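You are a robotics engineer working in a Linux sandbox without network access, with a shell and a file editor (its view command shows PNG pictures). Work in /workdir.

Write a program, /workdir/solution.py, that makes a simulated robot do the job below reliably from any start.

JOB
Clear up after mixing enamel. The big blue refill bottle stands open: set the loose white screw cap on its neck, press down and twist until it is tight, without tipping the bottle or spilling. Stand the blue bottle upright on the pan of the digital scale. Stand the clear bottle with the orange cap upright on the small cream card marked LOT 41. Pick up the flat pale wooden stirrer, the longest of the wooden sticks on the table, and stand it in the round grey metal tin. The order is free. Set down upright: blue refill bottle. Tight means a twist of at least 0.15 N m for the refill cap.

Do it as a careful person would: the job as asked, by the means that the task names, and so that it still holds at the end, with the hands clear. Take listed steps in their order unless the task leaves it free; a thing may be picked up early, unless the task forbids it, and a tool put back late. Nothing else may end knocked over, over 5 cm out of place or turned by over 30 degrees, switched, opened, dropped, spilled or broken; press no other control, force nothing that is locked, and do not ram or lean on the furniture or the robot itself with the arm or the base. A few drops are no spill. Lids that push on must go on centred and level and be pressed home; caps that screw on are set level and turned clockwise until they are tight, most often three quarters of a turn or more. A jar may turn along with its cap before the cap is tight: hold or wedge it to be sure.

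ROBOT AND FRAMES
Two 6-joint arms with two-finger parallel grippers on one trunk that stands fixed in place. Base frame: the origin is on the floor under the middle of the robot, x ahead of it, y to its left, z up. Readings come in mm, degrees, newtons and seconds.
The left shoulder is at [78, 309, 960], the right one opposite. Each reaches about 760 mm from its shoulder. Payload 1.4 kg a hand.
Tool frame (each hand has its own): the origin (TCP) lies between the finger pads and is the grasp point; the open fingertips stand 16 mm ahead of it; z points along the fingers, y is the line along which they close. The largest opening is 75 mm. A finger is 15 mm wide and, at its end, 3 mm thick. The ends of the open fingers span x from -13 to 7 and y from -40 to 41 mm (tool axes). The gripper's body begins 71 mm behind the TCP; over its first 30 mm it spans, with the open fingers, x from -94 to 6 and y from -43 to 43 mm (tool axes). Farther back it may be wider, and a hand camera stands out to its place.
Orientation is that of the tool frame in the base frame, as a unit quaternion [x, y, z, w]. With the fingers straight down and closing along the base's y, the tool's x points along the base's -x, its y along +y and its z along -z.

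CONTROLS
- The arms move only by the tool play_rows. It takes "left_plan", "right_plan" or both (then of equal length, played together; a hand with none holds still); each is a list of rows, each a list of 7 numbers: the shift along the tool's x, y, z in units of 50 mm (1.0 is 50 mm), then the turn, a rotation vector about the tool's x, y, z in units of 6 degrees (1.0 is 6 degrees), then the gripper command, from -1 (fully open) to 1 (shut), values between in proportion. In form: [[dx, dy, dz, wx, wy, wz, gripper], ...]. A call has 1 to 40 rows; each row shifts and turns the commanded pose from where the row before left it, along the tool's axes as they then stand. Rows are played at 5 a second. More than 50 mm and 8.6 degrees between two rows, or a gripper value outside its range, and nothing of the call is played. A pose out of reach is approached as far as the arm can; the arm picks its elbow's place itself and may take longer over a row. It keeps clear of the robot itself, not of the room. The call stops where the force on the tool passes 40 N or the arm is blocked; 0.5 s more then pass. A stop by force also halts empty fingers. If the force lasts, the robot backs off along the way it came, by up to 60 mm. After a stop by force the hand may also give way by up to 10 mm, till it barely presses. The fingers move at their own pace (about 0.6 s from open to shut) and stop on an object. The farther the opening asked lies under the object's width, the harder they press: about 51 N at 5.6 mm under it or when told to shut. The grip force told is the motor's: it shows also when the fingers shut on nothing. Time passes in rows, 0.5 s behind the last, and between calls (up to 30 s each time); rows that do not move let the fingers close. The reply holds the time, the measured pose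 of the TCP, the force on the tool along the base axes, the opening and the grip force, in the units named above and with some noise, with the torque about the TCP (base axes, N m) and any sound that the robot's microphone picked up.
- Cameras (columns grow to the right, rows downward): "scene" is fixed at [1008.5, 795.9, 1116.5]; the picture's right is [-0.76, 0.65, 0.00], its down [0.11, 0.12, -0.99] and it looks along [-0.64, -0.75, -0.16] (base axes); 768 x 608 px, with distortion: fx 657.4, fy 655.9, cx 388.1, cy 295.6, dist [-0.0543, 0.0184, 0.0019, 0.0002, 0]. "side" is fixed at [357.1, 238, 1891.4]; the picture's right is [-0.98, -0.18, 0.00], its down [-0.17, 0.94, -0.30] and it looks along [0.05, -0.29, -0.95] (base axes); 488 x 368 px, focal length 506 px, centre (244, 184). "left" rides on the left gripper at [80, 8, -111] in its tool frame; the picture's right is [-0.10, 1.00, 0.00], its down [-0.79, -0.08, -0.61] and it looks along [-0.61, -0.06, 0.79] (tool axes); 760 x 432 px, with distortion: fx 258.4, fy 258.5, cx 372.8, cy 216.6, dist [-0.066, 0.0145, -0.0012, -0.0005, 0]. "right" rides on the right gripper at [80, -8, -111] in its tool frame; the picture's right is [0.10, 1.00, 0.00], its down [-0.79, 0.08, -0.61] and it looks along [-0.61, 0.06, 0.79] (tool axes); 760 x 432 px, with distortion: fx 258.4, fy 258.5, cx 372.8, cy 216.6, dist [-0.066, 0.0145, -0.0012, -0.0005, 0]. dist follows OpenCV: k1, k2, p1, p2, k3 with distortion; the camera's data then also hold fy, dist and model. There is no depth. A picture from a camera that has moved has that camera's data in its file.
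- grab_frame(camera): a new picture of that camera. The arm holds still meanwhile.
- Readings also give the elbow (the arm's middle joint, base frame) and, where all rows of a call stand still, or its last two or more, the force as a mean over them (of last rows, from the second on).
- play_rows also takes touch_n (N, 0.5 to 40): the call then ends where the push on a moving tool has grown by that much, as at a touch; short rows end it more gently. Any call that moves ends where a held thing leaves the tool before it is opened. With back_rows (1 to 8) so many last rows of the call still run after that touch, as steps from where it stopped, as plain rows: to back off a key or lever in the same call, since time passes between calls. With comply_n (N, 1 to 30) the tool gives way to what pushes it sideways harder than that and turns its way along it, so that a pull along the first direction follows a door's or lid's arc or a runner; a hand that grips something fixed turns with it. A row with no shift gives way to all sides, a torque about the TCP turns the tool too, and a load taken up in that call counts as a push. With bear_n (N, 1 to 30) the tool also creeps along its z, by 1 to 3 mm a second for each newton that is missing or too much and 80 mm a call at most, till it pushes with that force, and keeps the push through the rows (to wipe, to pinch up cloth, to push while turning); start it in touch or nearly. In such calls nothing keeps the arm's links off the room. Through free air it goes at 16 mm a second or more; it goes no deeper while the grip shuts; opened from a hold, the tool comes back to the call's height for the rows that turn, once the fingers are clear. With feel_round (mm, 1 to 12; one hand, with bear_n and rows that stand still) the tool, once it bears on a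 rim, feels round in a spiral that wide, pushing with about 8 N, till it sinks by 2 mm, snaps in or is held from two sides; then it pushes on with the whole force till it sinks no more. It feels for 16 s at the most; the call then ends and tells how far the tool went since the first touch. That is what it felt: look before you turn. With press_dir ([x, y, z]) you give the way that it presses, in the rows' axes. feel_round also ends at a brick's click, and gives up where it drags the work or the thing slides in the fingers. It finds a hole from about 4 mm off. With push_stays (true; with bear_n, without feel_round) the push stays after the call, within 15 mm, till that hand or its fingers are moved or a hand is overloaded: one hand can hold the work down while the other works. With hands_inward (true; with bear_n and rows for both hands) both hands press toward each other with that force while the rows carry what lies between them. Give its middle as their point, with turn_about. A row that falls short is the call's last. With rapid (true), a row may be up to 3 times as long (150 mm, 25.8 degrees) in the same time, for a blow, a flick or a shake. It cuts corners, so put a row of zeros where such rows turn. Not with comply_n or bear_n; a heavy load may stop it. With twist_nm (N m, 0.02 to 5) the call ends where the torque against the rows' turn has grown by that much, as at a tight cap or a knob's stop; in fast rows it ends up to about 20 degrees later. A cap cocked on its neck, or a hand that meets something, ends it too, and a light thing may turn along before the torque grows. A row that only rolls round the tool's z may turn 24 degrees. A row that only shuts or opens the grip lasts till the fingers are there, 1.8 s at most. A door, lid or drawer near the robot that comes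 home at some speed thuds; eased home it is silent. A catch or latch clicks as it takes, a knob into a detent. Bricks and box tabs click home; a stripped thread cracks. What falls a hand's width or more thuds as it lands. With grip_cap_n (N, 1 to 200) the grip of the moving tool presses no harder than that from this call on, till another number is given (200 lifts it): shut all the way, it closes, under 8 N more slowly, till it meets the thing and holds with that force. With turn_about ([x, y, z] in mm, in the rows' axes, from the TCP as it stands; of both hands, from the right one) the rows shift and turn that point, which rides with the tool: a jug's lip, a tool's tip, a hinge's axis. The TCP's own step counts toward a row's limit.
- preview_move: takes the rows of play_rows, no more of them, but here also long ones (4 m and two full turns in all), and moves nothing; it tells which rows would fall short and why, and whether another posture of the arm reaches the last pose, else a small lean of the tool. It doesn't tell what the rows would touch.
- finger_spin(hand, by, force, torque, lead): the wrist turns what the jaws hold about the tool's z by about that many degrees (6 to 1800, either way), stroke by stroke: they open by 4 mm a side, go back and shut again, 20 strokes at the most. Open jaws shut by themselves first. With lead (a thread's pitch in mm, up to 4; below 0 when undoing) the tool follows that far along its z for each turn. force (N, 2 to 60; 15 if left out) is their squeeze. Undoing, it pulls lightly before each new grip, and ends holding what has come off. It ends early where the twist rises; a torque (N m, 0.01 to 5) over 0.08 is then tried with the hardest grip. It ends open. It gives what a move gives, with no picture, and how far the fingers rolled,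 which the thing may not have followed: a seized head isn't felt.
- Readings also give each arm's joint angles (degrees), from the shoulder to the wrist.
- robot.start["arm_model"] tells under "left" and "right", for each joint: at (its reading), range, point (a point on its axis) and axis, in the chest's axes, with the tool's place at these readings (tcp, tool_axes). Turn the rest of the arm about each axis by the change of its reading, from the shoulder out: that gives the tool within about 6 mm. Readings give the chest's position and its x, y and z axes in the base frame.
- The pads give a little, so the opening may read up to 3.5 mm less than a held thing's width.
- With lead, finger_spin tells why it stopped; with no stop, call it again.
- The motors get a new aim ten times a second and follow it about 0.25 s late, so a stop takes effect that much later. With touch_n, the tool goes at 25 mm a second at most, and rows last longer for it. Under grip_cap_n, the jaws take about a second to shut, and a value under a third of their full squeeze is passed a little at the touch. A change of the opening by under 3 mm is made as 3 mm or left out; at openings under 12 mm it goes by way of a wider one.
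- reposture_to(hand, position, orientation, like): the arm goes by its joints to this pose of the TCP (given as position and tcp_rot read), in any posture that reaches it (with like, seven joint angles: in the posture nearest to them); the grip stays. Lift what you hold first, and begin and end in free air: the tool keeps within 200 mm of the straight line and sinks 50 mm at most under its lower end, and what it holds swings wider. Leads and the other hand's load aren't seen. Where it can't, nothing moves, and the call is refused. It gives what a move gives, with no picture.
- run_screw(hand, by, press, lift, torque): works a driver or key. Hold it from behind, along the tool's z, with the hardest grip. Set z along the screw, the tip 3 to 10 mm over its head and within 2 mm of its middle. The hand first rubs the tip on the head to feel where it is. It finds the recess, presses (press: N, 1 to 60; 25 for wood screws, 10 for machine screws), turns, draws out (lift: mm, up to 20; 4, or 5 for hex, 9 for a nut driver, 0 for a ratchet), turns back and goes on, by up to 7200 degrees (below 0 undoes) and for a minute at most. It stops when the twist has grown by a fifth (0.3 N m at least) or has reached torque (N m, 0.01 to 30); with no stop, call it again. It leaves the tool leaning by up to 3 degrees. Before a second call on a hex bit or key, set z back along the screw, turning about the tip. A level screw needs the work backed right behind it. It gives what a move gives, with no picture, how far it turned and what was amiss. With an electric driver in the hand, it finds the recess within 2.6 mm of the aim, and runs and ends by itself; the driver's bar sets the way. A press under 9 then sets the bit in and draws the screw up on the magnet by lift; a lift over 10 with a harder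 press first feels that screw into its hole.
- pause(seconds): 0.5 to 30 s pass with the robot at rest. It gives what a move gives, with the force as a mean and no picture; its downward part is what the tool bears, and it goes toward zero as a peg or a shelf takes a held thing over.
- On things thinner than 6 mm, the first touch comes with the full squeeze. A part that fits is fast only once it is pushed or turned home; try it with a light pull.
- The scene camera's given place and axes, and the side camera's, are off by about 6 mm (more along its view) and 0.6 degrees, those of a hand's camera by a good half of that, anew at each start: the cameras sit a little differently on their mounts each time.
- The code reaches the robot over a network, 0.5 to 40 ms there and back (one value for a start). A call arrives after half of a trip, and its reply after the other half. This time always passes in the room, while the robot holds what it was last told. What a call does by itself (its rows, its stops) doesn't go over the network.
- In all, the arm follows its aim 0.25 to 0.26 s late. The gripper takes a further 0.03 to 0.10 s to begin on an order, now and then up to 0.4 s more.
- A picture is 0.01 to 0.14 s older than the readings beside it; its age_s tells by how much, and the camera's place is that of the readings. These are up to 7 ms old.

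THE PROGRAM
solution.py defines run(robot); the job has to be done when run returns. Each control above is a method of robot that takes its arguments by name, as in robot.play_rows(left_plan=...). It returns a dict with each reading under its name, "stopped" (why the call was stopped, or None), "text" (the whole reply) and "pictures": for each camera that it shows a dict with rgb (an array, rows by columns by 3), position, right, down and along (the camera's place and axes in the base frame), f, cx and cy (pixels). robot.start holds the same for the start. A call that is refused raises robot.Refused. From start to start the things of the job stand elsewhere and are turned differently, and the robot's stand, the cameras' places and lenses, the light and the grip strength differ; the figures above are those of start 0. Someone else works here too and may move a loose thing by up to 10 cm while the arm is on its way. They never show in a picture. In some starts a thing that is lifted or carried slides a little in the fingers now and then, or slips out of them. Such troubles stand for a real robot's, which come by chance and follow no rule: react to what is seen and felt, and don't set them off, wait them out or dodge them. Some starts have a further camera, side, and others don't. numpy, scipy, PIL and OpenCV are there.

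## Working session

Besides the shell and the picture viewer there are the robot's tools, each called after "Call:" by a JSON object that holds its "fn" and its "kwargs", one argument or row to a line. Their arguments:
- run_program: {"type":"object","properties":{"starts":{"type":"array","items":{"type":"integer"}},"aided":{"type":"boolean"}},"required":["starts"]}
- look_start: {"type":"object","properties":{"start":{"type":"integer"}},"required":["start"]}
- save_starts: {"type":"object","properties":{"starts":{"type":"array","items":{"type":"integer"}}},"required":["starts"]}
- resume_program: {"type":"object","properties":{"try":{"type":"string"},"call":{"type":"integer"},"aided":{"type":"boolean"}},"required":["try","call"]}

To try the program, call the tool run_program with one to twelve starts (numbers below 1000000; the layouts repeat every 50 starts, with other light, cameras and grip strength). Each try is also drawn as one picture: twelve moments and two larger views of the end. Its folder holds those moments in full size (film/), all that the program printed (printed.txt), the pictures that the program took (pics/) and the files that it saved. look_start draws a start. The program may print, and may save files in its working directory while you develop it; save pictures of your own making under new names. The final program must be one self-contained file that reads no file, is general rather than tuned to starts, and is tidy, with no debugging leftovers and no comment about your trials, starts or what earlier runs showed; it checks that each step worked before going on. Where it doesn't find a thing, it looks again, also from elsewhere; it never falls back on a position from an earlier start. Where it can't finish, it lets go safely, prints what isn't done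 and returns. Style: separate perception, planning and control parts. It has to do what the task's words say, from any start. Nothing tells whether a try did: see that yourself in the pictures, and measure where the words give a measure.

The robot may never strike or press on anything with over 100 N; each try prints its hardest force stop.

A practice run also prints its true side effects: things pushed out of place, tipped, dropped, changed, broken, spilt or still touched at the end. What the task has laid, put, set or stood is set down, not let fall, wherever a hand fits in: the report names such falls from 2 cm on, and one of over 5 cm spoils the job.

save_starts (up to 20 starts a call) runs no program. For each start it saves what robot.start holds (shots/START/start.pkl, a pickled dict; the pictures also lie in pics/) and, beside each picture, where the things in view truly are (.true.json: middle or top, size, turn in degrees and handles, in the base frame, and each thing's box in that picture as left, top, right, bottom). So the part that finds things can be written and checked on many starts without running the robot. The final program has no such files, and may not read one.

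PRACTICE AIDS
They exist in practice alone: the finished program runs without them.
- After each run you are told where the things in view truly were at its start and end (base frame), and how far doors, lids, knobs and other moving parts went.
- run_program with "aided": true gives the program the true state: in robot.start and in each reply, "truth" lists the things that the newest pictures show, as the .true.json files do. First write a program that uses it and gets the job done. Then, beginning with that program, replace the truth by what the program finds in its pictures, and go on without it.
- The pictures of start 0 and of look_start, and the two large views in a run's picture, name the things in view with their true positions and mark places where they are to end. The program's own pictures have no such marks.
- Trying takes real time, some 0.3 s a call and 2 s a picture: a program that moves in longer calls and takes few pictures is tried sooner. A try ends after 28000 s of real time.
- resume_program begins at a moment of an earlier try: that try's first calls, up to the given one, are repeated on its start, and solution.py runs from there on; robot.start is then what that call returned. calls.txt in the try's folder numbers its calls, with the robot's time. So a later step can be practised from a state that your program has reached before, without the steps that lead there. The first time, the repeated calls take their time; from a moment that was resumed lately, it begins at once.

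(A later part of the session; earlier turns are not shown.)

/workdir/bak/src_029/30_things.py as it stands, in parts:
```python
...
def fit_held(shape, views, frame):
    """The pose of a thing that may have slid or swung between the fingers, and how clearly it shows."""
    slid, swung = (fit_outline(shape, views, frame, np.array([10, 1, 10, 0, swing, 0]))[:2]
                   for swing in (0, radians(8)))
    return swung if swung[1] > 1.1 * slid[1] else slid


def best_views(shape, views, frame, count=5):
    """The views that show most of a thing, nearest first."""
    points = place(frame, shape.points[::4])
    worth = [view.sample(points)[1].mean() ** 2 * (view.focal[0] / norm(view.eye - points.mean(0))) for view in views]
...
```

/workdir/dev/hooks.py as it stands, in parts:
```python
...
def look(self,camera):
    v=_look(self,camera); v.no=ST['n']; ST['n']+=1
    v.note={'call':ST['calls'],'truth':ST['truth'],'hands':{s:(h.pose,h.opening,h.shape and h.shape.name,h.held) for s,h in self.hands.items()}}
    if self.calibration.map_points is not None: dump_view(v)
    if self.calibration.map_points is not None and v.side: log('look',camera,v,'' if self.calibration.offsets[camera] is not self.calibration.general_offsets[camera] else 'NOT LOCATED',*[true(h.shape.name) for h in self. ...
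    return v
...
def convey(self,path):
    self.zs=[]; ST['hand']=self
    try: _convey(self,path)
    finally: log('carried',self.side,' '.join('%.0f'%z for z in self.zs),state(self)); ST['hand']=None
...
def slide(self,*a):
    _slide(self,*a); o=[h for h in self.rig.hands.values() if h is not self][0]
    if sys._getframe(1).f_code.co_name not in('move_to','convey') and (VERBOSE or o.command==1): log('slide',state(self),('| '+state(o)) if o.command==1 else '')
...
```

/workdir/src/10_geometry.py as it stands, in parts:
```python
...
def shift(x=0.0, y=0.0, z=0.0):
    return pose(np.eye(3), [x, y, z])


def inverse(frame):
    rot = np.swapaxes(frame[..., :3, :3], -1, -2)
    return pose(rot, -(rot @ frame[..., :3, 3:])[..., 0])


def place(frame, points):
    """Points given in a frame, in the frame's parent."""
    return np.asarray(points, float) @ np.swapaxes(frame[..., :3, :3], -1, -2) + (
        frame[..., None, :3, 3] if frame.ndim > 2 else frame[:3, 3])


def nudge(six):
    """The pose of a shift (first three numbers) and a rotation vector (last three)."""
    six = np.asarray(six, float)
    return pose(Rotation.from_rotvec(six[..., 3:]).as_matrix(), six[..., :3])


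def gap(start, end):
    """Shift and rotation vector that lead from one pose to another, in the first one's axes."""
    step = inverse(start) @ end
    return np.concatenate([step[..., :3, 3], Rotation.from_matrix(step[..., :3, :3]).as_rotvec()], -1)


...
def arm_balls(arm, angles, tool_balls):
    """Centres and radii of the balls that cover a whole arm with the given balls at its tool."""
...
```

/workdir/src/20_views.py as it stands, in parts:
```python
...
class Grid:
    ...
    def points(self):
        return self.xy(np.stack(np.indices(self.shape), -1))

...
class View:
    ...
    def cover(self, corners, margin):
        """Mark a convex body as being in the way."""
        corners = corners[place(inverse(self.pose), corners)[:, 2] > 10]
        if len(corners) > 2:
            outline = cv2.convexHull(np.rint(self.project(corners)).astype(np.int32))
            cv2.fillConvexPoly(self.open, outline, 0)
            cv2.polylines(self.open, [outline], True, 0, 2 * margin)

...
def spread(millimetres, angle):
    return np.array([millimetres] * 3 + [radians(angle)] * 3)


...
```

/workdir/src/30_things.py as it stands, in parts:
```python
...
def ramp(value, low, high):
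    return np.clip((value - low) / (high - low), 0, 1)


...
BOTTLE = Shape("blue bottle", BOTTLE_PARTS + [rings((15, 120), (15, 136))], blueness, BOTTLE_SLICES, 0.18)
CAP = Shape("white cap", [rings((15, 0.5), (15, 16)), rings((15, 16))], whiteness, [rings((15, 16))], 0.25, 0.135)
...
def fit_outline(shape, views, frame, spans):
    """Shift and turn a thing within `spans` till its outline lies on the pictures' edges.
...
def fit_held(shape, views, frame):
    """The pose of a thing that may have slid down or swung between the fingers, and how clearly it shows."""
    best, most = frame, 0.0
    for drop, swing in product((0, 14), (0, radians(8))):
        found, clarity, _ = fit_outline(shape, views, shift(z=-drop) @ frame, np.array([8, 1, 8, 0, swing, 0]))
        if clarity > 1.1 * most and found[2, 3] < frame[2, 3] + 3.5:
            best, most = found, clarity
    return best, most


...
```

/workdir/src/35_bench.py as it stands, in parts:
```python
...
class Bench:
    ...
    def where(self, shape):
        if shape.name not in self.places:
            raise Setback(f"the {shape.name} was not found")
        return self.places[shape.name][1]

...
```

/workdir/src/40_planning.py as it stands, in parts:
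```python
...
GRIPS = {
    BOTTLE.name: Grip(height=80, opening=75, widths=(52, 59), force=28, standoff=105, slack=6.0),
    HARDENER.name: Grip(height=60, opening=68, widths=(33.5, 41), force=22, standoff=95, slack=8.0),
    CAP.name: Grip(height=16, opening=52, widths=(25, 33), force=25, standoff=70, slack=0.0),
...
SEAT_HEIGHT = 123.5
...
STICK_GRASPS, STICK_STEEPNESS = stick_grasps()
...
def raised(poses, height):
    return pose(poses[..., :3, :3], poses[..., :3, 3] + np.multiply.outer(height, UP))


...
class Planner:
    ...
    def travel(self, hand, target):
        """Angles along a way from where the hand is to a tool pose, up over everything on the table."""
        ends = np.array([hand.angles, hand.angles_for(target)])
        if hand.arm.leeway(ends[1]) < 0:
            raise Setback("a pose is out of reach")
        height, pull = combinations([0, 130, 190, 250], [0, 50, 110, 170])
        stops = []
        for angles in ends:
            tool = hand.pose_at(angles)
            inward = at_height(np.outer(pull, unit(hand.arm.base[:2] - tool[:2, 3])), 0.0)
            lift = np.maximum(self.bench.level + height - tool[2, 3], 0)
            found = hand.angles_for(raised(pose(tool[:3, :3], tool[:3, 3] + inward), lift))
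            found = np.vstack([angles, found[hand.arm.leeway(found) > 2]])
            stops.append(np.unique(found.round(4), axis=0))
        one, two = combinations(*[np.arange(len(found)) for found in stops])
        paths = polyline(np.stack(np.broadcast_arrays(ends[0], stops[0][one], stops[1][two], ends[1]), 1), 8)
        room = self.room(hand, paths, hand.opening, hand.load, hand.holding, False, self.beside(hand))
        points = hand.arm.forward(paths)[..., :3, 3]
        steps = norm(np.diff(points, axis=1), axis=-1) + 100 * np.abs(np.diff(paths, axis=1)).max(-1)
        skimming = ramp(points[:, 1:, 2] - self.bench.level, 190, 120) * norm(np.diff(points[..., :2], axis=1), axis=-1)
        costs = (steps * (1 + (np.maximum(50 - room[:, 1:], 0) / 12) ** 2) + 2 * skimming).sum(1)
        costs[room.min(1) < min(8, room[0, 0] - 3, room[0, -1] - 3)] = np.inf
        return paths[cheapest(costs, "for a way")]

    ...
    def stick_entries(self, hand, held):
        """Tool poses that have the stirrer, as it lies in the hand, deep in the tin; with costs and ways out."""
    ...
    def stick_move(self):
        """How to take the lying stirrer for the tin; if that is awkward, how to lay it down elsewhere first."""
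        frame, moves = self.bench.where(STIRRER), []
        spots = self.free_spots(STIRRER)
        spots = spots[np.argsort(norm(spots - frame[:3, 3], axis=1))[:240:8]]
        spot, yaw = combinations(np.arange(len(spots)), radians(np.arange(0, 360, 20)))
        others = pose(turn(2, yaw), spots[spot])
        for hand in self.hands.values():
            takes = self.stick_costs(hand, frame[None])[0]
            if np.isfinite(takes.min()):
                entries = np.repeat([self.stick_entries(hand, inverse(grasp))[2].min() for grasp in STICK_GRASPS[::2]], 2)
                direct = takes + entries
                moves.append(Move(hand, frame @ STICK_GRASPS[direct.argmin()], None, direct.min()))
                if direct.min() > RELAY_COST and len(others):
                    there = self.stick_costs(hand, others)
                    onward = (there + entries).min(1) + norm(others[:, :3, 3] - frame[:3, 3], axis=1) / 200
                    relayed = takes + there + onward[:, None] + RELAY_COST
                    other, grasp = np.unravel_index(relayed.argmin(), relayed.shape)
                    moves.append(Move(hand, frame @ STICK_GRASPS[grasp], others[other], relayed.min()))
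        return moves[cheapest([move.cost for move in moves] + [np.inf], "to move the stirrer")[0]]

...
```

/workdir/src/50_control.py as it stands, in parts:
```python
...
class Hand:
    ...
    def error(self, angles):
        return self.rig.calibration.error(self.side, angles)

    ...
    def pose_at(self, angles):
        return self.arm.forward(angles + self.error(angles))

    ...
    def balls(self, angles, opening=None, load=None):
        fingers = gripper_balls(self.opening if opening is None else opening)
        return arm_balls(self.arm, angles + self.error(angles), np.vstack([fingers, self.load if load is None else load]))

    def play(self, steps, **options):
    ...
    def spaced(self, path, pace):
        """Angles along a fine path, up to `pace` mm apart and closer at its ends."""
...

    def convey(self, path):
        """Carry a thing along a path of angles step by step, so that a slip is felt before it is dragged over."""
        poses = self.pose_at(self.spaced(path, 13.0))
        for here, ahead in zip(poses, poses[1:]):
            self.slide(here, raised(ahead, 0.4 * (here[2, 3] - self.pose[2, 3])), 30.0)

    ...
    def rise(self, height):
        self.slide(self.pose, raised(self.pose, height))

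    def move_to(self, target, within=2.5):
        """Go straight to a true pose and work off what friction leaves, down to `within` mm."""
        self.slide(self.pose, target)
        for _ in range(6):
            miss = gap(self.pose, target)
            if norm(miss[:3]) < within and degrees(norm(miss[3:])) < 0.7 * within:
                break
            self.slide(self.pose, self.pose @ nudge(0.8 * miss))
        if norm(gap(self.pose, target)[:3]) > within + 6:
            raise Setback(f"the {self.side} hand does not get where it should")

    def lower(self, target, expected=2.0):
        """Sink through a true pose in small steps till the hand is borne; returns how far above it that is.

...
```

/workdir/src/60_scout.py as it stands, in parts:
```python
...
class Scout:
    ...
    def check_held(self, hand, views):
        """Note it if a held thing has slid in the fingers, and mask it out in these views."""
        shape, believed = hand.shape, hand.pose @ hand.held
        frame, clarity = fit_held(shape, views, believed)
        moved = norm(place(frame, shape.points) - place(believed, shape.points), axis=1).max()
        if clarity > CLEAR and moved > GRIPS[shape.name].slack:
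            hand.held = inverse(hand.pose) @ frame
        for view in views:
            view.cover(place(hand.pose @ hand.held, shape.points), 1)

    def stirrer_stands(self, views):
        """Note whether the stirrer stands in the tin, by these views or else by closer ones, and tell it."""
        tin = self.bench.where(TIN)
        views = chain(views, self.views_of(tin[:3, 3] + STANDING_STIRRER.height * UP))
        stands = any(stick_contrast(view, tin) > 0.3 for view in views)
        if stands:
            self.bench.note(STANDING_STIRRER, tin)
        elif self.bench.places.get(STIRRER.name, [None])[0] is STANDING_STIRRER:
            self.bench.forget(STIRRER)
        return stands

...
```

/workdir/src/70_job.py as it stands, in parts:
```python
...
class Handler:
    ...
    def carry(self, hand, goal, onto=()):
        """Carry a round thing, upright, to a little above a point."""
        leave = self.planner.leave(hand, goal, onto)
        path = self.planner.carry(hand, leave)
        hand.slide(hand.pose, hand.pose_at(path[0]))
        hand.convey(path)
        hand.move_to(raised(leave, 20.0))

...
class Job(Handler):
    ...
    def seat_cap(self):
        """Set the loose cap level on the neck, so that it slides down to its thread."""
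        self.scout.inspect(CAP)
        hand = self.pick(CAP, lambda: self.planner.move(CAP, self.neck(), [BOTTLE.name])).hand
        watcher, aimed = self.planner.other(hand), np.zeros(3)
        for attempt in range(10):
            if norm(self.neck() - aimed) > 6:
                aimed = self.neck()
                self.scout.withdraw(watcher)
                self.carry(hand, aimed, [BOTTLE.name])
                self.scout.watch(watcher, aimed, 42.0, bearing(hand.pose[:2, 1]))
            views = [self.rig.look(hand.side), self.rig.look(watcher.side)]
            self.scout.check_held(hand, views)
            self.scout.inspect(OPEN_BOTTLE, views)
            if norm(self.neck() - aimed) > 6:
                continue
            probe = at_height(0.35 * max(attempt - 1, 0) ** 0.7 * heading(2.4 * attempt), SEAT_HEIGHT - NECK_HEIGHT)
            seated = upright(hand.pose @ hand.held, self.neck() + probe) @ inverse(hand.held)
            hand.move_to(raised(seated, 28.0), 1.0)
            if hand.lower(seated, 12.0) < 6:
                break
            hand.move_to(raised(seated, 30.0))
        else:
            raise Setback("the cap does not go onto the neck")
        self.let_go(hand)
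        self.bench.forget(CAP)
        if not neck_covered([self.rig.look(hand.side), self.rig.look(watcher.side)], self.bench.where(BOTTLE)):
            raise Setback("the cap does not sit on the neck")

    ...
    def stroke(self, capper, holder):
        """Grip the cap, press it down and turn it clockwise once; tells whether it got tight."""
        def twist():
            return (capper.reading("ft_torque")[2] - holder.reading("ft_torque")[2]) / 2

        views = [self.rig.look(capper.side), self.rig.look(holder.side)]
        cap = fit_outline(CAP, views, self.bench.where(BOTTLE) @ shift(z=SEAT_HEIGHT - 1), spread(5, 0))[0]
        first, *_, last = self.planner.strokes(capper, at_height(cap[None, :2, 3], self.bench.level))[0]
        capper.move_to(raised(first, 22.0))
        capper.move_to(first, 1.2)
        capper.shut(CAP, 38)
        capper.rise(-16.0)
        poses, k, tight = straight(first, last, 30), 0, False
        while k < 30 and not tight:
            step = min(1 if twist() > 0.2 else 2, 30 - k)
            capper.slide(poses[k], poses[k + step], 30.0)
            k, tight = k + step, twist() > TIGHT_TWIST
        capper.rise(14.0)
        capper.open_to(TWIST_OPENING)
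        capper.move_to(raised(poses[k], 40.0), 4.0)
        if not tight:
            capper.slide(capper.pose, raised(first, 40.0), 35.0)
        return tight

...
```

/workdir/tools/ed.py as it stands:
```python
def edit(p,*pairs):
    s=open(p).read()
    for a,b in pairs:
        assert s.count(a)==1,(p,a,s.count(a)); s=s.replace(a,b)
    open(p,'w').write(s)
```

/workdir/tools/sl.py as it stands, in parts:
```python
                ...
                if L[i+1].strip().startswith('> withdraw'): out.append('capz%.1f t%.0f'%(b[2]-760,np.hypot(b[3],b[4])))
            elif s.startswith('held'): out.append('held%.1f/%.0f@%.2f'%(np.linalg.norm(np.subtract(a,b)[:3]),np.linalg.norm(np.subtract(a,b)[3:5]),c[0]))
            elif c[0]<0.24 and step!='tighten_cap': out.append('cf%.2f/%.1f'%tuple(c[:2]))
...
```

```bash
cd /workdir && python3 - <<'E'
import sys; sys.path.insert(0,'tools')
from ed import edit
edit('src/30_things.py',('''    """The pose of a thing that may have slid down or swung between the fingers, and how clearly it shows."""
    best, most = frame, 0.0
    for drop, swing in product((0, 14), (0, radians(8))):
        found, clarity, _ = fit_outline(shape, views, shift(z=-drop) @ frame, np.array([8, 1, 8, 0, swing, 0]))
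''','''    """The pose of a thing that may have slid or swung between the fingers, and how clearly it shows.

    One view alone tells only how far it has slid down.
    """
    freedoms = [(8, 1, 8, 0, swing, 0) for swing in (0, radians(8))] if len(views) > 1 else [(1, 1, 8, 0, 0, 0)]
    best, most = frame, 0.0
    for drop, spans in product((0, 14), np.array(freedoms)):
        found, clarity, _ = fit_outline(shape, views, shift(z=-drop) @ frame, spans)
'''))
edit('src/40_planning.py',("standoff=105, slack=6.0","standoff=105, slack=4.0"),("standoff=95, slack=8.0","standoff=95, slack=4.0"),
('''        skimming = ramp(points[:, 1:, 2] - self.bench.level, 190, 120) * norm(np.diff(points[..., :2], axis=1), axis=-1)
''','''        level_steps = norm(np.diff(points[..., :2], axis=1), axis=-1)
        skimming = level_steps * ramp(points[:, 1:, 2] - self.bench.level, 190, 120)
'''),
('''                entries = np.repeat([self.stick_entries(hand, inverse(grasp))[2].min() for grasp in STICK_GRASPS[::2]], 2)
''','''                entries = np.repeat([self.stick_entries(hand, held)[2].min() for held in inverse(STICK_GRASPS[::2])], 2)
'''))
edit('src/50_control.py',('''        return arm_balls(self.arm, angles + self.error(angles), np.vstack([fingers, self.load if load is None else load]))
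''','''        tool_balls = np.vstack([fingers, self.load if load is None else load])
        return arm_balls(self.arm, angles + self.error(angles), tool_balls)
'''),
('''    def convey(self, path):
        """Carry a thing along a path of angles step by step, so that a slip is felt before it is dragged over."""
        poses = self.pose_at(self.spaced(path, 13.0))
''','''    def convey(self, poses):
        """Carry a thing through true poses step by step, so that a slip is felt before it is dragged over."""
'''),
('''        self.slide(self.pose, target)
        for _ in range(6):
            miss = gap(self.pose, target)
            if norm(miss[:3]) < within and degrees(norm(miss[3:])) < 0.7 * within:
                break
            self.slide(self.pose, self.pose @ nudge(0.8 * miss))
        if norm(gap(self.pose, target)[:3]) > within + 6:
''','''        self.slide(self.pose, target)
        added = np.zeros(6)
        for _ in range(6):
            miss = gap(self.pose, target)
            if norm(miss[:3]) < within and degrees(norm(miss[3:])) < 0.7 * within:
                break
            self.slide(self.pose, self.pose @ nudge(0.8 * miss))
            added += 0.8 * miss
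        if norm(gap(self.pose, target)[:3]) > within + 6:
            self.slide(self.pose, self.pose @ nudge(-added))
'''))
edit('src/60_scout.py',('''        """Note it if a held thing has slid in the fingers, and mask it out in these views."""''','''        """Note it if a held thing has slid in the fingers and mask it out in these views; returns how far it sank."""'''),
('''            view.cover(place(hand.pose @ hand.held, shape.points), 1)
''','''            view.cover(place(hand.pose @ hand.held, shape.points), 1)
        return (believed - hand.pose @ hand.held)[2, 3]
'''))
edit('src/70_job.py',('''        """Carry a round thing, upright, to a little above a point."""
        leave = self.planner.leave(hand, goal, onto)
        path = self.planner.carry(hand, leave)
        hand.slide(hand.pose, hand.pose_at(path[0]))
        hand.convey(path)
''','''        """Carry a round thing, upright, to a little above a point; a bottle that slides down is lifted again."""
        leave = self.planner.leave(hand, goal, onto)
        poses = hand.pose_at(hand.spaced(self.planner.carry(hand, leave), 13.0))
        hand.slide(hand.pose, poses[0])
        for k in range(0, len(poses) - 1, 8):
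            if hand.shape is not CAP and (sunk := self.scout.check_held(hand, [self.rig.look(hand.side)])):
                poses, leave = raised(poses, sunk), raised(leave, sunk)
                hand.rise(sunk)
            hand.convey(poses[k:k + 9])
'''),
('''        views = [self.rig.look(capper.side), self.rig.look(holder.side)]
        cap = fit_outline(CAP, views, self.bench.where(BOTTLE) @ shift(z=SEAT_HEIGHT - 1), spread(5, 0))[0]
''','''        cap = self.scout.cap_on_neck(spread(5, 0))
'''),
('''        views = [self.rig.look(capper.side), self.rig.look(holder.side)]
        cap = fit_outline(CAP, views, self.bench.where(BOTTLE) @ shift(z=SEAT_HEIGHT - 1), spread(4, 5) * [1, 1, 1, 1, 1, 0])[0]
''','''        cap = self.scout.cap_on_neck(spread(4, 5) * [1, 1, 1, 1, 1, 0])
'''),
("for attempt in range(10):","for attempt in range(14):"))
edit('src/60_scout.py',('''    def stirrer_stands(''','''    def cap_on_neck(self, spans):
        """The pose of the cap on the bottle's neck, as both hands see it."""
        views = [self.rig.look(hand.side) for hand in self.hands]
        return fit_outline(CAP, views, self.bench.where(BOTTLE) @ shift(z=SEAT_HEIGHT - 1), spans)[0]

    def stirrer_stands('''))
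edit('tools/sl.py',("elif s.startswith('held'): out","elif s.startswith('held') and s.count('(v')==1 and ' v' not in s.split(')')[0] and abs(a[2]-b[2])<4 and c[0]>0.2: pass\n            elif s.startswith('held'): out"))
print('ok')
E
./build.sh dev/hooks.py; awk 'length>120{print FILENAME": "FNR}' src/*.py; grep -n "seat_cap" -A130 runs/030_start1218/log.txt | grep -E "held white|fit blue|< lower|move_to.*1.00 =" | cut -c1-200 | head -34
```

```text
ok
108-    < move_to <590.4 241.2 778.9|14.9 -36.1 y114> 1.00 = None <590.1 241.8 779.3|14.7 -36.1 y114> F[-6, 0, 1] M[-0.05, -0.08, -0.04] w51.7/0
125-  held white cap (v48 v49) <402.9 132.3 913.6|-0.8 -0.2 y-41> -> <400.9 134.1 915.3|-0.8 -0.2 y-41> 0.24 (0.24 0.24) TRUE [398.0, 136.0, 923.0] tilt 1 yaw 116.0
127-   fit blue bottle (v48 v49) <403.6 132.5 760.1|0.0 0.0 y-26> -> <403.8 132.4 760.1|0.0 0.0 y-26> 0.41 1.75 TRUE [402.0, 134.0, 826.0] tilt 0 yaw -41.0
129-  < move_to <401.7 134.1 929.0|29.3 -24.6 y139> 1.00 = None <401.6 134.9 928.7|29.2 -24.6 y139> F[-4, 1, -1] M[-0.03, 0.02, -0.02] w28.6/25
143-  < lower <401.7 134.1 901.0|29.3 -24.6 y139> 12.00 = 9.51 <407.0 132.5 910.8|30.6 -25.2 y138> F[1, 0, 3] M[0.04, 0.02, 0.07] w28.6/25
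147-  held white cap (v50 v51) <402.4 132.9 911.9|0.4 -0.3 y-41> -> <401.4 134.4 911.6|1.6 -1.4 y-41> 0.25 (0.22 0.25) TRUE [400.0, 134.0, 919.0] tilt 1 yaw 115.0
149-   fit blue bottle (v50 v51) <403.8 132.4 760.1|0.0 0.0 y-26> -> <403.8 132.4 760.1|0.0 0.0 y-26> 0.40 1.77 TRUE [402.0, 134.0, 826.0] tilt 0 yaw -41.0
151-  < move_to <402.3 132.9 929.3|30.3 -25.6 y139> 1.00 = None <401.6 132.7 929.0|30.5 -25.7 y139> F[3, -2, 0] M[0.04, 0.01, 0.1] w28.6/25
165-  < lower <402.3 132.9 901.3|30.3 -25.6 y139> 12.00 = 9.89 <406.4 131.2 911.5|31.4 -26.2 y139> F[0, 0, 1] M[-0.08, -0.02, 0.02] w28.6/25
169-  held white cap (v52 v53) <401.9 132.8 912.0|0.6 -0.3 y-41> -> <401.0 133.0 912.2|0.6 -0.3 y-41> 0.24 (0.24 0.24) TRUE [400.0, 133.0, 919.0] tilt 1 yaw 115.0
171-   fit blue bottle (v52 v53) <403.8 132.4 760.1|0.0 0.0 y-26> -> <403.8 132.4 760.1|0.0 0.0 y-26> 0.40 1.75 TRUE [402.0, 134.0, 826.0] tilt 0 yaw -41.0
173-  < move_to <403.3 132.4 929.1|30.3 -25.7 y139> 1.00 = None <403.6 132.2 929.2|30.3 -25.6 y139> F[0, -1, 0] M[-0.07, -0.12, -0.03] w28.6/25
185-  < lower <403.3 132.4 901.1|30.3 -25.7 y139> 12.00 = 10.40 <406.9 130.7 911.5|31.3 -26.1 y139> F[-2, 0, 2] M[0.01, 0.0, -0.02] w28.6/25
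189-  held white cap (v54 v55) <402.9 132.2 912.2|0.1 -0.1 y-41> -> <403.4 132.8 912.5|0.1 -0.1 y-41> 0.24 (0.24 0.23) TRUE [402.0, 132.0, 920.0] tilt 1 yaw 115.0
191-   fit blue bottle (v54 v55) <403.8 132.4 760.1|0.0 0.0 y-26> -> <404.6 132.1 760.1|0.0 0.0 y-26> 0.40 1.76 TRUE [402.0, 134.0, 826.0] tilt 0 yaw -41.0
193-  < move_to <404.0 132.2 928.8|30.4 -25.6 y139> 1.00 = None <404.3 132.4 927.7|30.1 -25.6 y139> F[-1, 0, -1] M[0.01, -0.01, -0.02] w28.6/25
206-  < lower <404.0 132.2 900.8|30.4 -25.6 y139> 12.00 = 10.15 <407.1 130.0 911.0|31.3 -26.1 y139> F[-1, 1, 1] M[-0.06, 0.03, -0.02] w28.6/25
210-  held white cap (v56 v57) <404.1 133.3 912.2|0.4 -0.3 y-41> -> <404.7 133.2 912.5|0.4 -0.3 y-41> 0.21 (0.21 0.21) TRUE [403.0, 133.0, 920.0] tilt 0 yaw 115.0
212-   fit blue bottle (v56 v57) <404.6 132.1 760.1|0.0 0.0 y-26> -> <404.6 132.1 760.1|0.0 0.0 y-26> 0.40 1.76 TRUE [403.0, 133.0, 826.0] tilt 0 yaw -41.0
214-  < move_to <402.3 131.8 928.5|30.4 -25.6 y139> 1.00 = None <402.4 132.1 928.1|30.4 -25.6 y139> F[3, -1, 0] M[0.07, 0.01, -0.02] w28.6/25
```

```bash
cd /workdir && sed -n '129,143p;173,185p' runs/030_start1218/log.txt | cut -c1-110; grep -E "^  < lower" runs/030_start1218/log.txt | cut -c1-120 | head -9; grep -h -B16 -E "< lower .* 12.00 = (9|1)[0-9.]* " runs/029_start*/log.txt runs/030_start1117/log.txt | grep -E "< lower|1.00 = " | cut -c1-130 | head -20
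```

```text
  < move_to <401.7 134.1 929.0|29.3 -24.6 y139> 1.00 = None <401.6 134.9 928.7|29.2 -24.6 y139> F[-4, 1, -1] M
   slide <403.1 133.4 929.3|29.5 -24.8 y139> F[-1, 0, 1] M[0.01, 0.08, -0.07] w28.6/25 
   slide <404.2 133.9 927.4|29.8 -24.8 y139> F[0, -1, 2] M[0.0, 0.08, -0.02] w28.6/25 
   slide <402.9 134.0 924.6|29.4 -24.7 y139> F[1, -1, 2] M[0.0, 0.09, 0.01] w28.6/26 
   slide <401.9 134.2 921.3|29.4 -24.7 y139> F[1, 0, 2] M[0.01, 0.08, -0.03] w28.6/25 
   slide <401.5 134.7 919.3|29.4 -24.7 y139> F[-1, -1, 2] M[0.01, 0.1, 0.04] w28.6/25 
   slide <401.7 134.0 915.4|29.2 -24.6 y139> F[-2, 0, -1] M[-0.05, -0.02, 0.0] w28.6/26 
   slide <402.5 133.7 913.2|29.1 -24.6 y139> F[2, 0, 2] M[0.03, 0.08, 0.06] w28.6/25 
   slide <402.1 134.3 910.7|29.3 -24.6 y139> F[0, -1, 1] M[0.0, 0.05, 0.02] w28.6/25 
   slide <403.7 133.2 910.5|29.6 -24.8 y139> F[-1, -1, 2] M[0.03, 0.12, 0.0] w28.6/25 
   slide <406.1 131.8 911.1|30.3 -25.1 y139> F[1, 1, 6] M[0.15, 0.11, -0.02] w28.6/25 
   slide <407.5 132.6 910.8|30.7 -25.2 y139> F[2, 0, 6] M[0.09, 0.1, 0.03] w28.6/25 
   slide <406.7 132.4 910.5|30.6 -25.1 y138> F[0, 0, 5] M[0.07, -0.02, 0.05] w28.6/24 
   slide <407.0 132.5 910.8|30.6 -25.2 y138> F[1, 0, 3] M[0.04, 0.02, 0.07] w28.6/25 
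  < lower <401.7 134.1 901.0|29.3 -24.6 y139> 12.00 = 9.51 <407.0 132.5 910.8|30.6 -25.2 y138> F[1, 0, 3] M[0.
  < move_to <403.3 132.4 929.1|30.3 -25.7 y139> 1.00 = None <403.6 132.2 929.2|30.3 -25.6 y139> F[0, -1, 0] M[
   slide <402.7 133.3 927.1|30.1 -25.5 y139> F[1, 0, 3] M[0.03, 0.09, 0.05] w28.6/25 
   slide <401.9 132.6 922.9|30.1 -25.6 y139> F[4, 0, 2] M[0.06, 0.16, 0.03] w28.6/25 
   slide <403.1 132.1 920.6|30.3 -25.6 y139> F[-3, 1, 1] M[-0.01, 0.03, -0.03] w28.6/24 
   slide <404.4 132.2 918.1|30.3 -25.6 y139> F[0, 0, 2] M[0.04, 0.1, 0.01] w28.6/25 
   slide <402.3 132.5 914.6|30.2 -25.6 y139> F[2, 0, 1] M[0.04, 0.07, -0.01] w28.6/25 
   slide <402.9 132.4 912.7|30.2 -25.6 y139> F[0, 0, 2] M[0.0, 0.03, 0.0] w28.6/25 
   slide <404.4 132.0 911.2|30.6 -25.7 y139> F[-1, 0, 3] M[0.02, 0.11, 0.03] w28.6/25 
   slide <406.3 131.1 911.6|31.2 -26.0 y139> F[2, 0, 4] M[0.07, 0.13, 0.02] w28.6/25 
   slide <407.9 130.4 911.9|31.5 -26.1 y138> F[0, 0, 5] M[0.1, 0.04, 0.03] w28.6/25 
   slide <407.8 130.5 911.7|31.5 -26.1 y139> F[-1, 0, 4] M[0.11, -0.04, -0.01] w28.6/25 
   slide <406.9 130.7 911.5|31.3 -26.1 y139> F[-2, 0, 2] M[0.01, 0.0, -0.02] w28.6/25 
  < lower <403.3 132.4 901.1|30.3 -25.7 y139> 12.00 = 10.40 <406.9 130.7 911.5|31.3 -26.1 y139> F[-2, 0, 2] M[
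  < lower <401.7 134.1 901.0|29.3 -24.6 y139> 12.00 = 9.51 <407.0 132.5 910.8|30.6 -25.2 y138> F[1, 0, 3] M[0.04, 0.02, 
  < lower <402.3 132.9 901.3|30.3 -25.6 y139> 12.00 = 9.89 <406.4 131.2 911.5|31.4 -26.2 y139> F[0, 0, 1] M[-0.08, -0.02
  < lower <403.3 132.4 901.1|30.3 -25.7 y139> 12.00 = 10.40 <406.9 130.7 911.5|31.3 -26.1 y139> F[-2, 0, 2] M[0.01, 0.0,
  < lower <404.0 132.2 900.8|30.4 -25.6 y139> 12.00 = 10.15 <407.1 130.0 911.0|31.3 -26.1 y139> F[-1, 1, 1] M[-0.06, 0.0
  < lower <402.3 131.8 900.5|30.4 -25.6 y139> 12.00 = 10.70 <406.6 129.4 911.4|31.5 -26.3 y139> F[0, 0, 2] M[0.04, -0.04
  < lower <403.8 133.2 901.6|30.4 -25.5 y139> 12.00 = 10.48 <407.7 132.0 912.4|31.5 -25.9 y139> F[-4, 2, 1] M[0.0, -0.07
  < lower <404.3 133.8 901.2|30.4 -25.5 y139> 12.00 = 9.68 <408.8 132.5 911.3|31.7 -25.9 y139> F[-1, 1, 0] M[0.07, -0.05
  < lower <403.7 133.1 901.4|30.4 -25.5 y139> 12.00 = -0.40 <406.7 131.1 901.2|31.3 -26.2 y139> F[-5, 3, 5] M[0.09, 0.06
  < move_to <407.3 133.9 931.7|12.0 -5.7 y154> 1.00 = None <406.9 133.9 932.6|12.3 -5.8 y155> F[-2, 0, 0] M[0.03, 0.0, 0.01] w28.5
  < lower <407.3 133.9 903.7|12.0 -5.7 y154> 12.00 = 9.00 <408.1 132.9 913.4|12.7 -6.0 y154> F[4, -2, 5] M[0.02, 0.12, -0.05] w28.
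  < move_to <382.6 78.8 928.6|11.7 -8.0 y145> 1.00 = None <382.3 78.0 928.2|11.7 -8.3 y145> F[4, -3, 0] M[0.08, 0.0, 0.02] w28.6/2
  < lower <382.6 78.8 900.6|11.7 -8.0 y145> 12.00 = 9.82 <382.7 78.4 910.9|11.8 -8.0 y145> F[-4, 2, 1] M[-0.01, 0.01, -0.03] w28.6
  < move_to <383.3 78.8 928.8|11.7 -8.1 y145> 1.00 = None <383.0 79.4 929.8|11.7 -8.0 y145> F[-1, 1, -1] M[0.01, 0.02, -0.01] w28.
  < lower <383.3 78.8 900.8|11.7 -8.1 y145> 12.00 = 9.75 <383.5 78.7 911.0|11.8 -8.3 y145> F[-2, 1, 2] M[0.01, 0.05, 0.04] w28.6/2
  < move_to <382.8 78.6 928.7|11.7 -8.0 y145> 1.00 = None <383.2 78.4 928.8|11.7 -7.9 y145> F[7, -5, 2] M[0.05, 0.03, -0.02] w28.6
  < lower <382.8 78.6 900.7|11.7 -8.0 y145> 12.00 = 9.72 <382.7 77.7 911.0|12.0 -8.4 y145> F[-3, 3, 2] M[0.0, -0.05, -0.08] w28.6/
  < move_to <378.9 -81.9 930.3|14.5 -17.3 y130> 1.00 = None <378.3 -82.4 930.2|14.5 -17.5 y130> F[2, -2, 0] M[0.0, 0.01, 0.01] w28
  < lower <378.9 -81.9 902.3|14.5 -17.3 y130> 12.00 = 9.18 <379.4 -81.7 911.7|14.8 -17.6 y130> F[-5, 5, -1] M[-0.04, -0.09, 0.05] 
  < move_to <401.8 133.5 930.4|24.4 -11.6 y154> 1.00 = None <401.2 133.5 930.6|24.5 -11.5 y154> F[5, -2, 1] M[0.05, 0.09, -0.03] w
  < lower <401.8 133.5 902.4|24.4 -11.6 y154> 12.00 = 9.73 <403.3 133.0 912.2|25.1 -11.6 y154> F[0, 1, 2] M[0.07, 0.02, -0.06] w28
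```

Call:
{"fn": "run_program", "kwargs": {
  "starts": [1421,1927,2028,2130,2231,2332,2433,2534],
  "aided": true
}}

```text
start 1421: the program ran to its end; ended at 815 s after 753 calls; force stops 0; side effects: none; picture: runs/031_start1421/film.png
truly, at the start (base frame, mm): blue refill bottle middle [450.0, 300.0, 826.0], turned -157.0 degrees; digital scale pan top [612.0, 80.0, 778.0], turned 90.0 degrees; hardener bottle middle [479.0, -197.0, 814.0], turned -27.0 degrees; lot card middle [414.0, 53.0, 760.0], turned 9.0 degrees; wooden stirrer middle [620.0, -230.0, 762.0], turned 90.0 degrees; stick tin middle [720.0, -153.0, 795.0], turned 3.0 degrees; bottle cap middle [479.0, -197.0, 864.0], turned -27.0 degrees
truly, at the end (base frame, mm): blue refill bottle middle [617.0, 80.0, 844.0], turned 177.0 degrees; digital scale pan top [612.0, 80.0, 778.0], turned 90.0 degrees; hardener bottle middle [413.0, 55.0, 815.0], turned 1.0 degrees; lot card middle [414.0, 53.0, 760.0], turned 9.0 degrees; wooden stirrer middle [707.0, -143.0, 824.0], turned -126.0 degrees; stick tin middle [720.0, -153.0, 795.0], turned 3.0 degrees
truly, parts that move: digital scale tare button slides from 0 (shut) to 2 (open) mm: -0 at the start, -0 to -0 on the way, -0 at the end; spray button slides from 0 (shut) to 5 (open) mm: -0 at the start, -0 to -0 on the way, -0 at the end
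The job is done.

start 1927: the program ran to its end; ended at 645 s after 513 calls; force stops 0; side effects: none; picture: runs/031_start1927/film.png
truly, at the start (base frame, mm): blue refill bottle middle [382.0, 228.0, 826.0], turned 79.0 degrees; digital scale pan top [612.0, 30.0, 778.0], turned 90.0 degrees; hardener bottle middle [517.0, -237.0, 814.0], turned -22.0 degrees; lot card middle [397.0, -118.0, 760.0], turned 155.0 degrees; wooden stirrer middle [620.0, -280.0, 762.0], turned 90.0 degrees; stick tin middle [717.0, -181.0, 795.0], turned -146.0 degrees; bottle cap middle [517.0, -237.0, 864.0], turned -22.0 degrees; bottle cap middle [665.0, 430.0, 852.0], turned 90.0 degrees
truly, at the end (base frame, mm): blue refill bottle middle [615.0, 27.0, 844.0], turned 57.0 degrees; digital scale pan top [612.0, 30.0, 778.0], turned 90.0 degrees; hardener bottle middle [398.0, -116.0, 815.0], turned 9.0 degrees; lot card middle [397.0, -118.0, 760.0], turned 155.0 degrees; wooden stirrer middle [712.0, -181.0, 834.0], turned -90.0 degrees; stick tin middle [717.0, -181.0, 795.0], turned -146.0 degrees; bottle cap middle [398.0, -116.0, 865.0], turned 9.0 degrees
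truly, parts that move: digital scale tare button slides from 0 (shut) to 2 (open) mm: -0 at the start, -0 to -0 on the way, -0 at the end; spray button slides from 0 (shut) to 5 (open) mm: -0 at the start, -0 to -0 on the way, -0 at the end
The job is done.

start 2028: the program ran to its end; ended at 1074 s after 773 calls; force stops 0; side effects: none; picture: runs/031_start2028/film.png
truly, at the start (base frame, mm): blue refill bottle middle [458.0, 310.0, 826.0], turned -59.0 degrees; digital scale pan top [562.0, 30.0, 778.0], turned 90.0 degrees; hardener bottle middle [326.0, -142.0, 814.0], turned 148.0 degrees; lot card middle [381.0, 54.0, 760.0], turned 24.0 degrees; wooden stirrer middle [570.0, -280.0, 762.0], turned 90.0 degrees; stick tin middle [684.0, -239.0, 795.0], turned -141.0 degrees; bottle cap middle [326.0, -142.0, 864.0], turned 148.0 degrees; bottle cap middle [615.0, 430.0, 852.0], turned 90.0 degrees; black enamel bottle middle [615.0, 430.0, 808.0], turned 90.0 degrees; digital scale middle [580.0, 30.0, 769.0], turned 90.0 degrees; refill cap middle [540.0, 240.0, 768.0], turned 90.0 degrees
truly, at the end (base frame, mm): blue refill bottle middle [562.0, 27.0, 844.0], turned -92.0 degrees; digital scale pan top [562.0, 30.0, 778.0], turned 90.0 degrees; hardener bottle middle [381.0, 56.0, 815.0], turned -165.0 degrees; lot card middle [381.0, 54.0, 760.0], turned 24.0 degrees; wooden stirrer middle [662.0, -273.0, 784.0], turned -170.0 degrees; stick tin middle [693.0, -250.0, 795.0], turned -119.0 degrees; bottle cap middle [615.0, 430.0, 852.0], turned 90.0 degrees
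truly, parts that move: digital scale tare button slides from 0 (shut) to 2 (open) mm: -0 at the start, -0 to -0 on the way, -0 at the end; spray button slides from 0 (shut) to 5 (open) mm: -0 at the start, -0 to -0 on the way, -0 at the end
Setback: the stirrer does not stand in the tin.
Setback: the blue bottle has slipped out of the fingers.
Setback: the blue bottle is not in its place.
Setback: the stirrer is not in its place.
Setback: the stirrer was not found.
Setback: the stirrer is not in its place.
Setback: the stirrer was not found.
Setback: the stirrer is not in its place.
Setback: the stirrer was not found.
Setback: the stirrer is not in its place.
Not done: taking the stirrer to the tin.

start 2130: the program ran to its end; ended at 579 s after 470 calls; force stops 0; side effects: none; picture: runs/031_start2130/film.png
truly, at the start (base frame, mm): blue refill bottle middle [454.0, 353.0, 826.0], turned 65.0 degrees; digital scale pan top [562.0, 80.0, 778.0], turned 90.0 degrees; hardener bottle middle [318.0, -204.0, 814.0], turned 74.0 degrees; lot card middle [378.0, 2.0, 760.0], turned 9.0 degrees; wooden stirrer middle [570.0, -230.0, 762.0], turned 90.0 degrees; stick tin middle [622.0, -97.0, 795.0], turned -107.0 degrees; bottle cap middle [318.0, -204.0, 864.0], turned 74.0 degrees; bottle cap middle [615.0, 480.0, 852.0], turned 90.0 degrees; digital scale middle [580.0, 80.0, 769.0], turned 90.0 degrees; black enamel bottle middle [615.0, 480.0, 808.0], turned 90.0 degrees; refill cap middle [540.0, 290.0, 768.0], turned 90.0 degrees
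truly, at the end (base frame, mm): blue refill bottle middle [564.0, 77.0, 844.0], turned 31.0 degrees; digital scale pan top [562.0, 80.0, 778.0], turned 90.0 degrees; hardener bottle middle [378.0, 3.0, 815.0], turned 97.0 degrees; lot card middle [378.0, 2.0, 760.0], turned 9.0 degrees; wooden stirrer middle [602.0, -90.0, 832.0], turned -105.0 degrees; stick tin middle [622.0, -97.0, 795.0], turned -107.0 degrees; bottle cap middle [615.0, 480.0, 852.0], turned 90.0 degrees
truly, parts that move: digital scale tare button slides from 0 (shut) to 2 (open) mm: -0 at the start, -0 to -0 on the way, -0 at the end; spray button slides from 0 (shut) to 5 (open) mm: -0 at the start, -0 to -0 on the way, -0 at the end
The job is done.

start 2231: the program ran to its end; ended at 567 s after 472 calls; force stops 0; side effects: none; picture: runs/031_start2231/film.png
truly, at the start (base frame, mm): blue refill bottle middle [416.0, 178.0, 826.0], turned 123.0 degrees; digital scale pan top [562.0, 30.0, 778.0], turned 90.0 degrees; hardener bottle middle [336.0, -110.0, 814.0], turned -23.0 degrees; lot card middle [477.0, -148.0, 760.0], turned -54.0 degrees; wooden stirrer middle [570.0, -280.0, 762.0], turned 90.0 degrees; stick tin middle [622.0, -207.0, 795.0], turned -74.0 degrees; bottle cap middle [336.0, -110.0, 864.0], turned -23.0 degrees; bottle cap middle [615.0, 430.0, 852.0], turned 90.0 degrees; black enamel bottle middle [615.0, 430.0, 808.0], turned 90.0 degrees; refill cap middle [540.0, 240.0, 768.0], turned 90.0 degrees; digital scale middle [580.0, 30.0, 769.0], turned 90.0 degrees; bottle cap middle [675.0, 485.0, 852.0], turned 90.0 degrees; bottle cap middle [670.0, 375.0, 852.0], turned 90.0 degrees
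truly, at the end (base frame, mm): blue refill bottle middle [562.0, 28.0, 844.0], turned 112.0 degrees; digital scale pan top [562.0, 30.0, 778.0], turned 90.0 degrees; hardener bottle middle [477.0, -149.0, 815.0], turned -38.0 degrees; lot card middle [477.0, -148.0, 760.0], turned -54.0 degrees; wooden stirrer middle [608.0, -199.0, 828.0], turned -13.0 degrees; stick tin middle [622.0, -207.0, 795.0], turned -74.0 degrees; bottle cap middle [477.0, -149.0, 865.0], turned -38.0 degrees; bottle cap middle [615.0, 430.0, 852.0], turned 90.0 degrees; black enamel bottle middle [615.0, 430.0, 808.0], turned 90.0 degrees
truly, parts that move: digital scale tare button slides from 0 (shut) to 2 (open) mm: -0 at the start, -0 to -0 on the way, -0 at the end; spray button slides from 0 (shut) to 5 (open) mm: -0 at the start, -0 to -0 on the way, -0 at the end
The job is done.

start 2332: the program ran to its end; ended at 594 s after 488 calls; force stops 0; side effects: none; picture: runs/031_start2332/film.png
truly, at the start (base frame, mm): blue refill bottle middle [336.0, 196.0, 826.0], turned 132.0 degrees; digital scale pan top [562.0, -20.0, 778.0], turned 90.0 degrees; hardener bottle middle [315.0, -176.0, 814.0], turned 19.0 degrees; lot card middle [354.0, -17.0, 760.0], turned -148.0 degrees; wooden stirrer middle [570.0, -330.0, 762.0], turned 90.0 degrees; stick tin middle [698.0, -265.0, 795.0], turned 3.0 degrees; bottle cap middle [315.0, -176.0, 864.0], turned 19.0 degrees; bottle cap middle [615.0, 380.0, 852.0], turned 90.0 degrees; black enamel bottle middle [615.0, 380.0, 808.0], turned 90.0 degrees; digital scale middle [580.0, -20.0, 769.0], turned 90.0 degrees; bottle cap middle [675.0, 435.0, 852.0], turned 90.0 degrees; refill cap middle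 [540.0, 190.0, 768.0], turned 90.0 degrees; bottle cap middle [670.0, 325.0, 852.0], turned 90.0 degrees
truly, at the end (base frame, mm): blue refill bottle middle [566.0, -24.0, 844.0], turned 118.0 degrees; digital scale pan top [562.0, -20.0, 778.0], turned 90.0 degrees; hardener bottle middle [353.0, -15.0, 815.0], turned 37.0 degrees; lot card middle [354.0, -17.0, 760.0], turned -148.0 degrees; wooden stirrer middle [681.0, -271.0, 832.0], turned -153.0 degrees; stick tin middle [698.0, -265.0, 795.0], turned 3.0 degrees; bottle cap middle [615.0, 380.0, 852.0], turned 90.0 degrees
truly, parts that move: spray button slides from 0 (shut) to 5 (open) mm: -0 at the start, -0 to -0 on the way, -0 at the end; digital scale tare button slides from 0 (shut) to 2 (open) mm: -0 at the start, -0 to -0 on the way, -0 at the end
The job is done.

start 2433: the program ran to its end; ended at 817 s after 679 calls; force stops 0; side effects: none; picture: runs/031_start2433/film.png
truly, at the start (base frame, mm): blue refill bottle middle [517.0, 300.0, 826.0], turned 110.0 degrees; digital scale pan top [612.0, 80.0, 778.0], turned 90.0 degrees; hardener bottle middle [436.0, -186.0, 814.0], turned -36.0 degrees; lot card middle [421.0, 78.0, 760.0], turned -176.0 degrees; wooden stirrer middle [620.0, -230.0, 762.0], turned 90.0 degrees; stick tin middle [674.0, -102.0, 795.0], turned 148.0 degrees; bottle cap middle [436.0, -186.0, 864.0], turned -37.0 degrees
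truly, at the end (base frame, mm): blue refill bottle middle [618.0, 79.0, 844.0], turned 87.0 degrees; digital scale pan top [612.0, 80.0, 778.0], turned 90.0 degrees; hardener bottle middle [420.0, 81.0, 815.0], turned 1.0 degrees; lot card middle [421.0, 78.0, 760.0], turned -176.0 degrees; wooden stirrer middle [656.0, -99.0, 831.0], turned -10.0 degrees; stick tin middle [674.0, -102.0, 795.0], turned 148.0 degrees; bottle cap middle [420.0, 81.0, 865.0], turned 1.0 degrees
truly, parts that move: digital scale tare button slides from 0 (shut) to 2 (open) mm: -0 at the start, -0 to -0 on the way, -0 at the end; spray button slides from 0 (shut) to 5 (open) mm: -0 at the start, -0 to -0 on the way, -0 at the end
Setback: the white cap was not found.
The job is done.

start 2534: the program ran to its end; ended at 669 s after 575 calls; force stops 0; side effects: none; picture: runs/031_start2534/film.png
truly, at the start (base frame, mm): blue refill bottle middle [399.0, 261.0, 826.0], turned 43.0 degrees; digital scale pan top [612.0, 80.0, 778.0], turned 90.0 degrees; hardener bottle middle [414.0, -197.0, 814.0], turned -79.0 degrees; lot card middle [517.0, -98.0, 760.0], turned -75.0 degrees; wooden stirrer middle [620.0, -230.0, 762.0], turned 90.0 degrees; stick tin middle [729.0, -154.0, 795.0], turned -95.0 degrees; bottle cap middle [414.0, -197.0, 864.0], turned -79.0 degrees; refill cap middle [590.0, 290.0, 768.0], turned 90.0 degrees; digital scale middle [630.0, 80.0, 769.0], turned 90.0 degrees
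truly, at the end (base frame, mm): blue refill bottle middle [616.0, 79.0, 844.0], turned 28.0 degrees; digital scale pan top [612.0, 80.0, 778.0], turned 90.0 degrees; hardener bottle middle [516.0, -97.0, 815.0], turned -73.0 degrees; lot card middle [517.0, -98.0, 760.0], turned -75.0 degrees; wooden stirrer middle [724.0, -158.0, 834.0], turned -45.0 degrees; stick tin middle [729.0, -154.0, 795.0], turned -95.0 degrees
truly, parts that move: digital scale tare button slides from 0 (shut) to 2 (open) mm: -0 at the start, -0 to -0 on the way, -0 at the end; spray button slides from 0 (shut) to 5 (open) mm: -0 at the start, -0 to -0 on the way, -0 at the end
The job is done.
```

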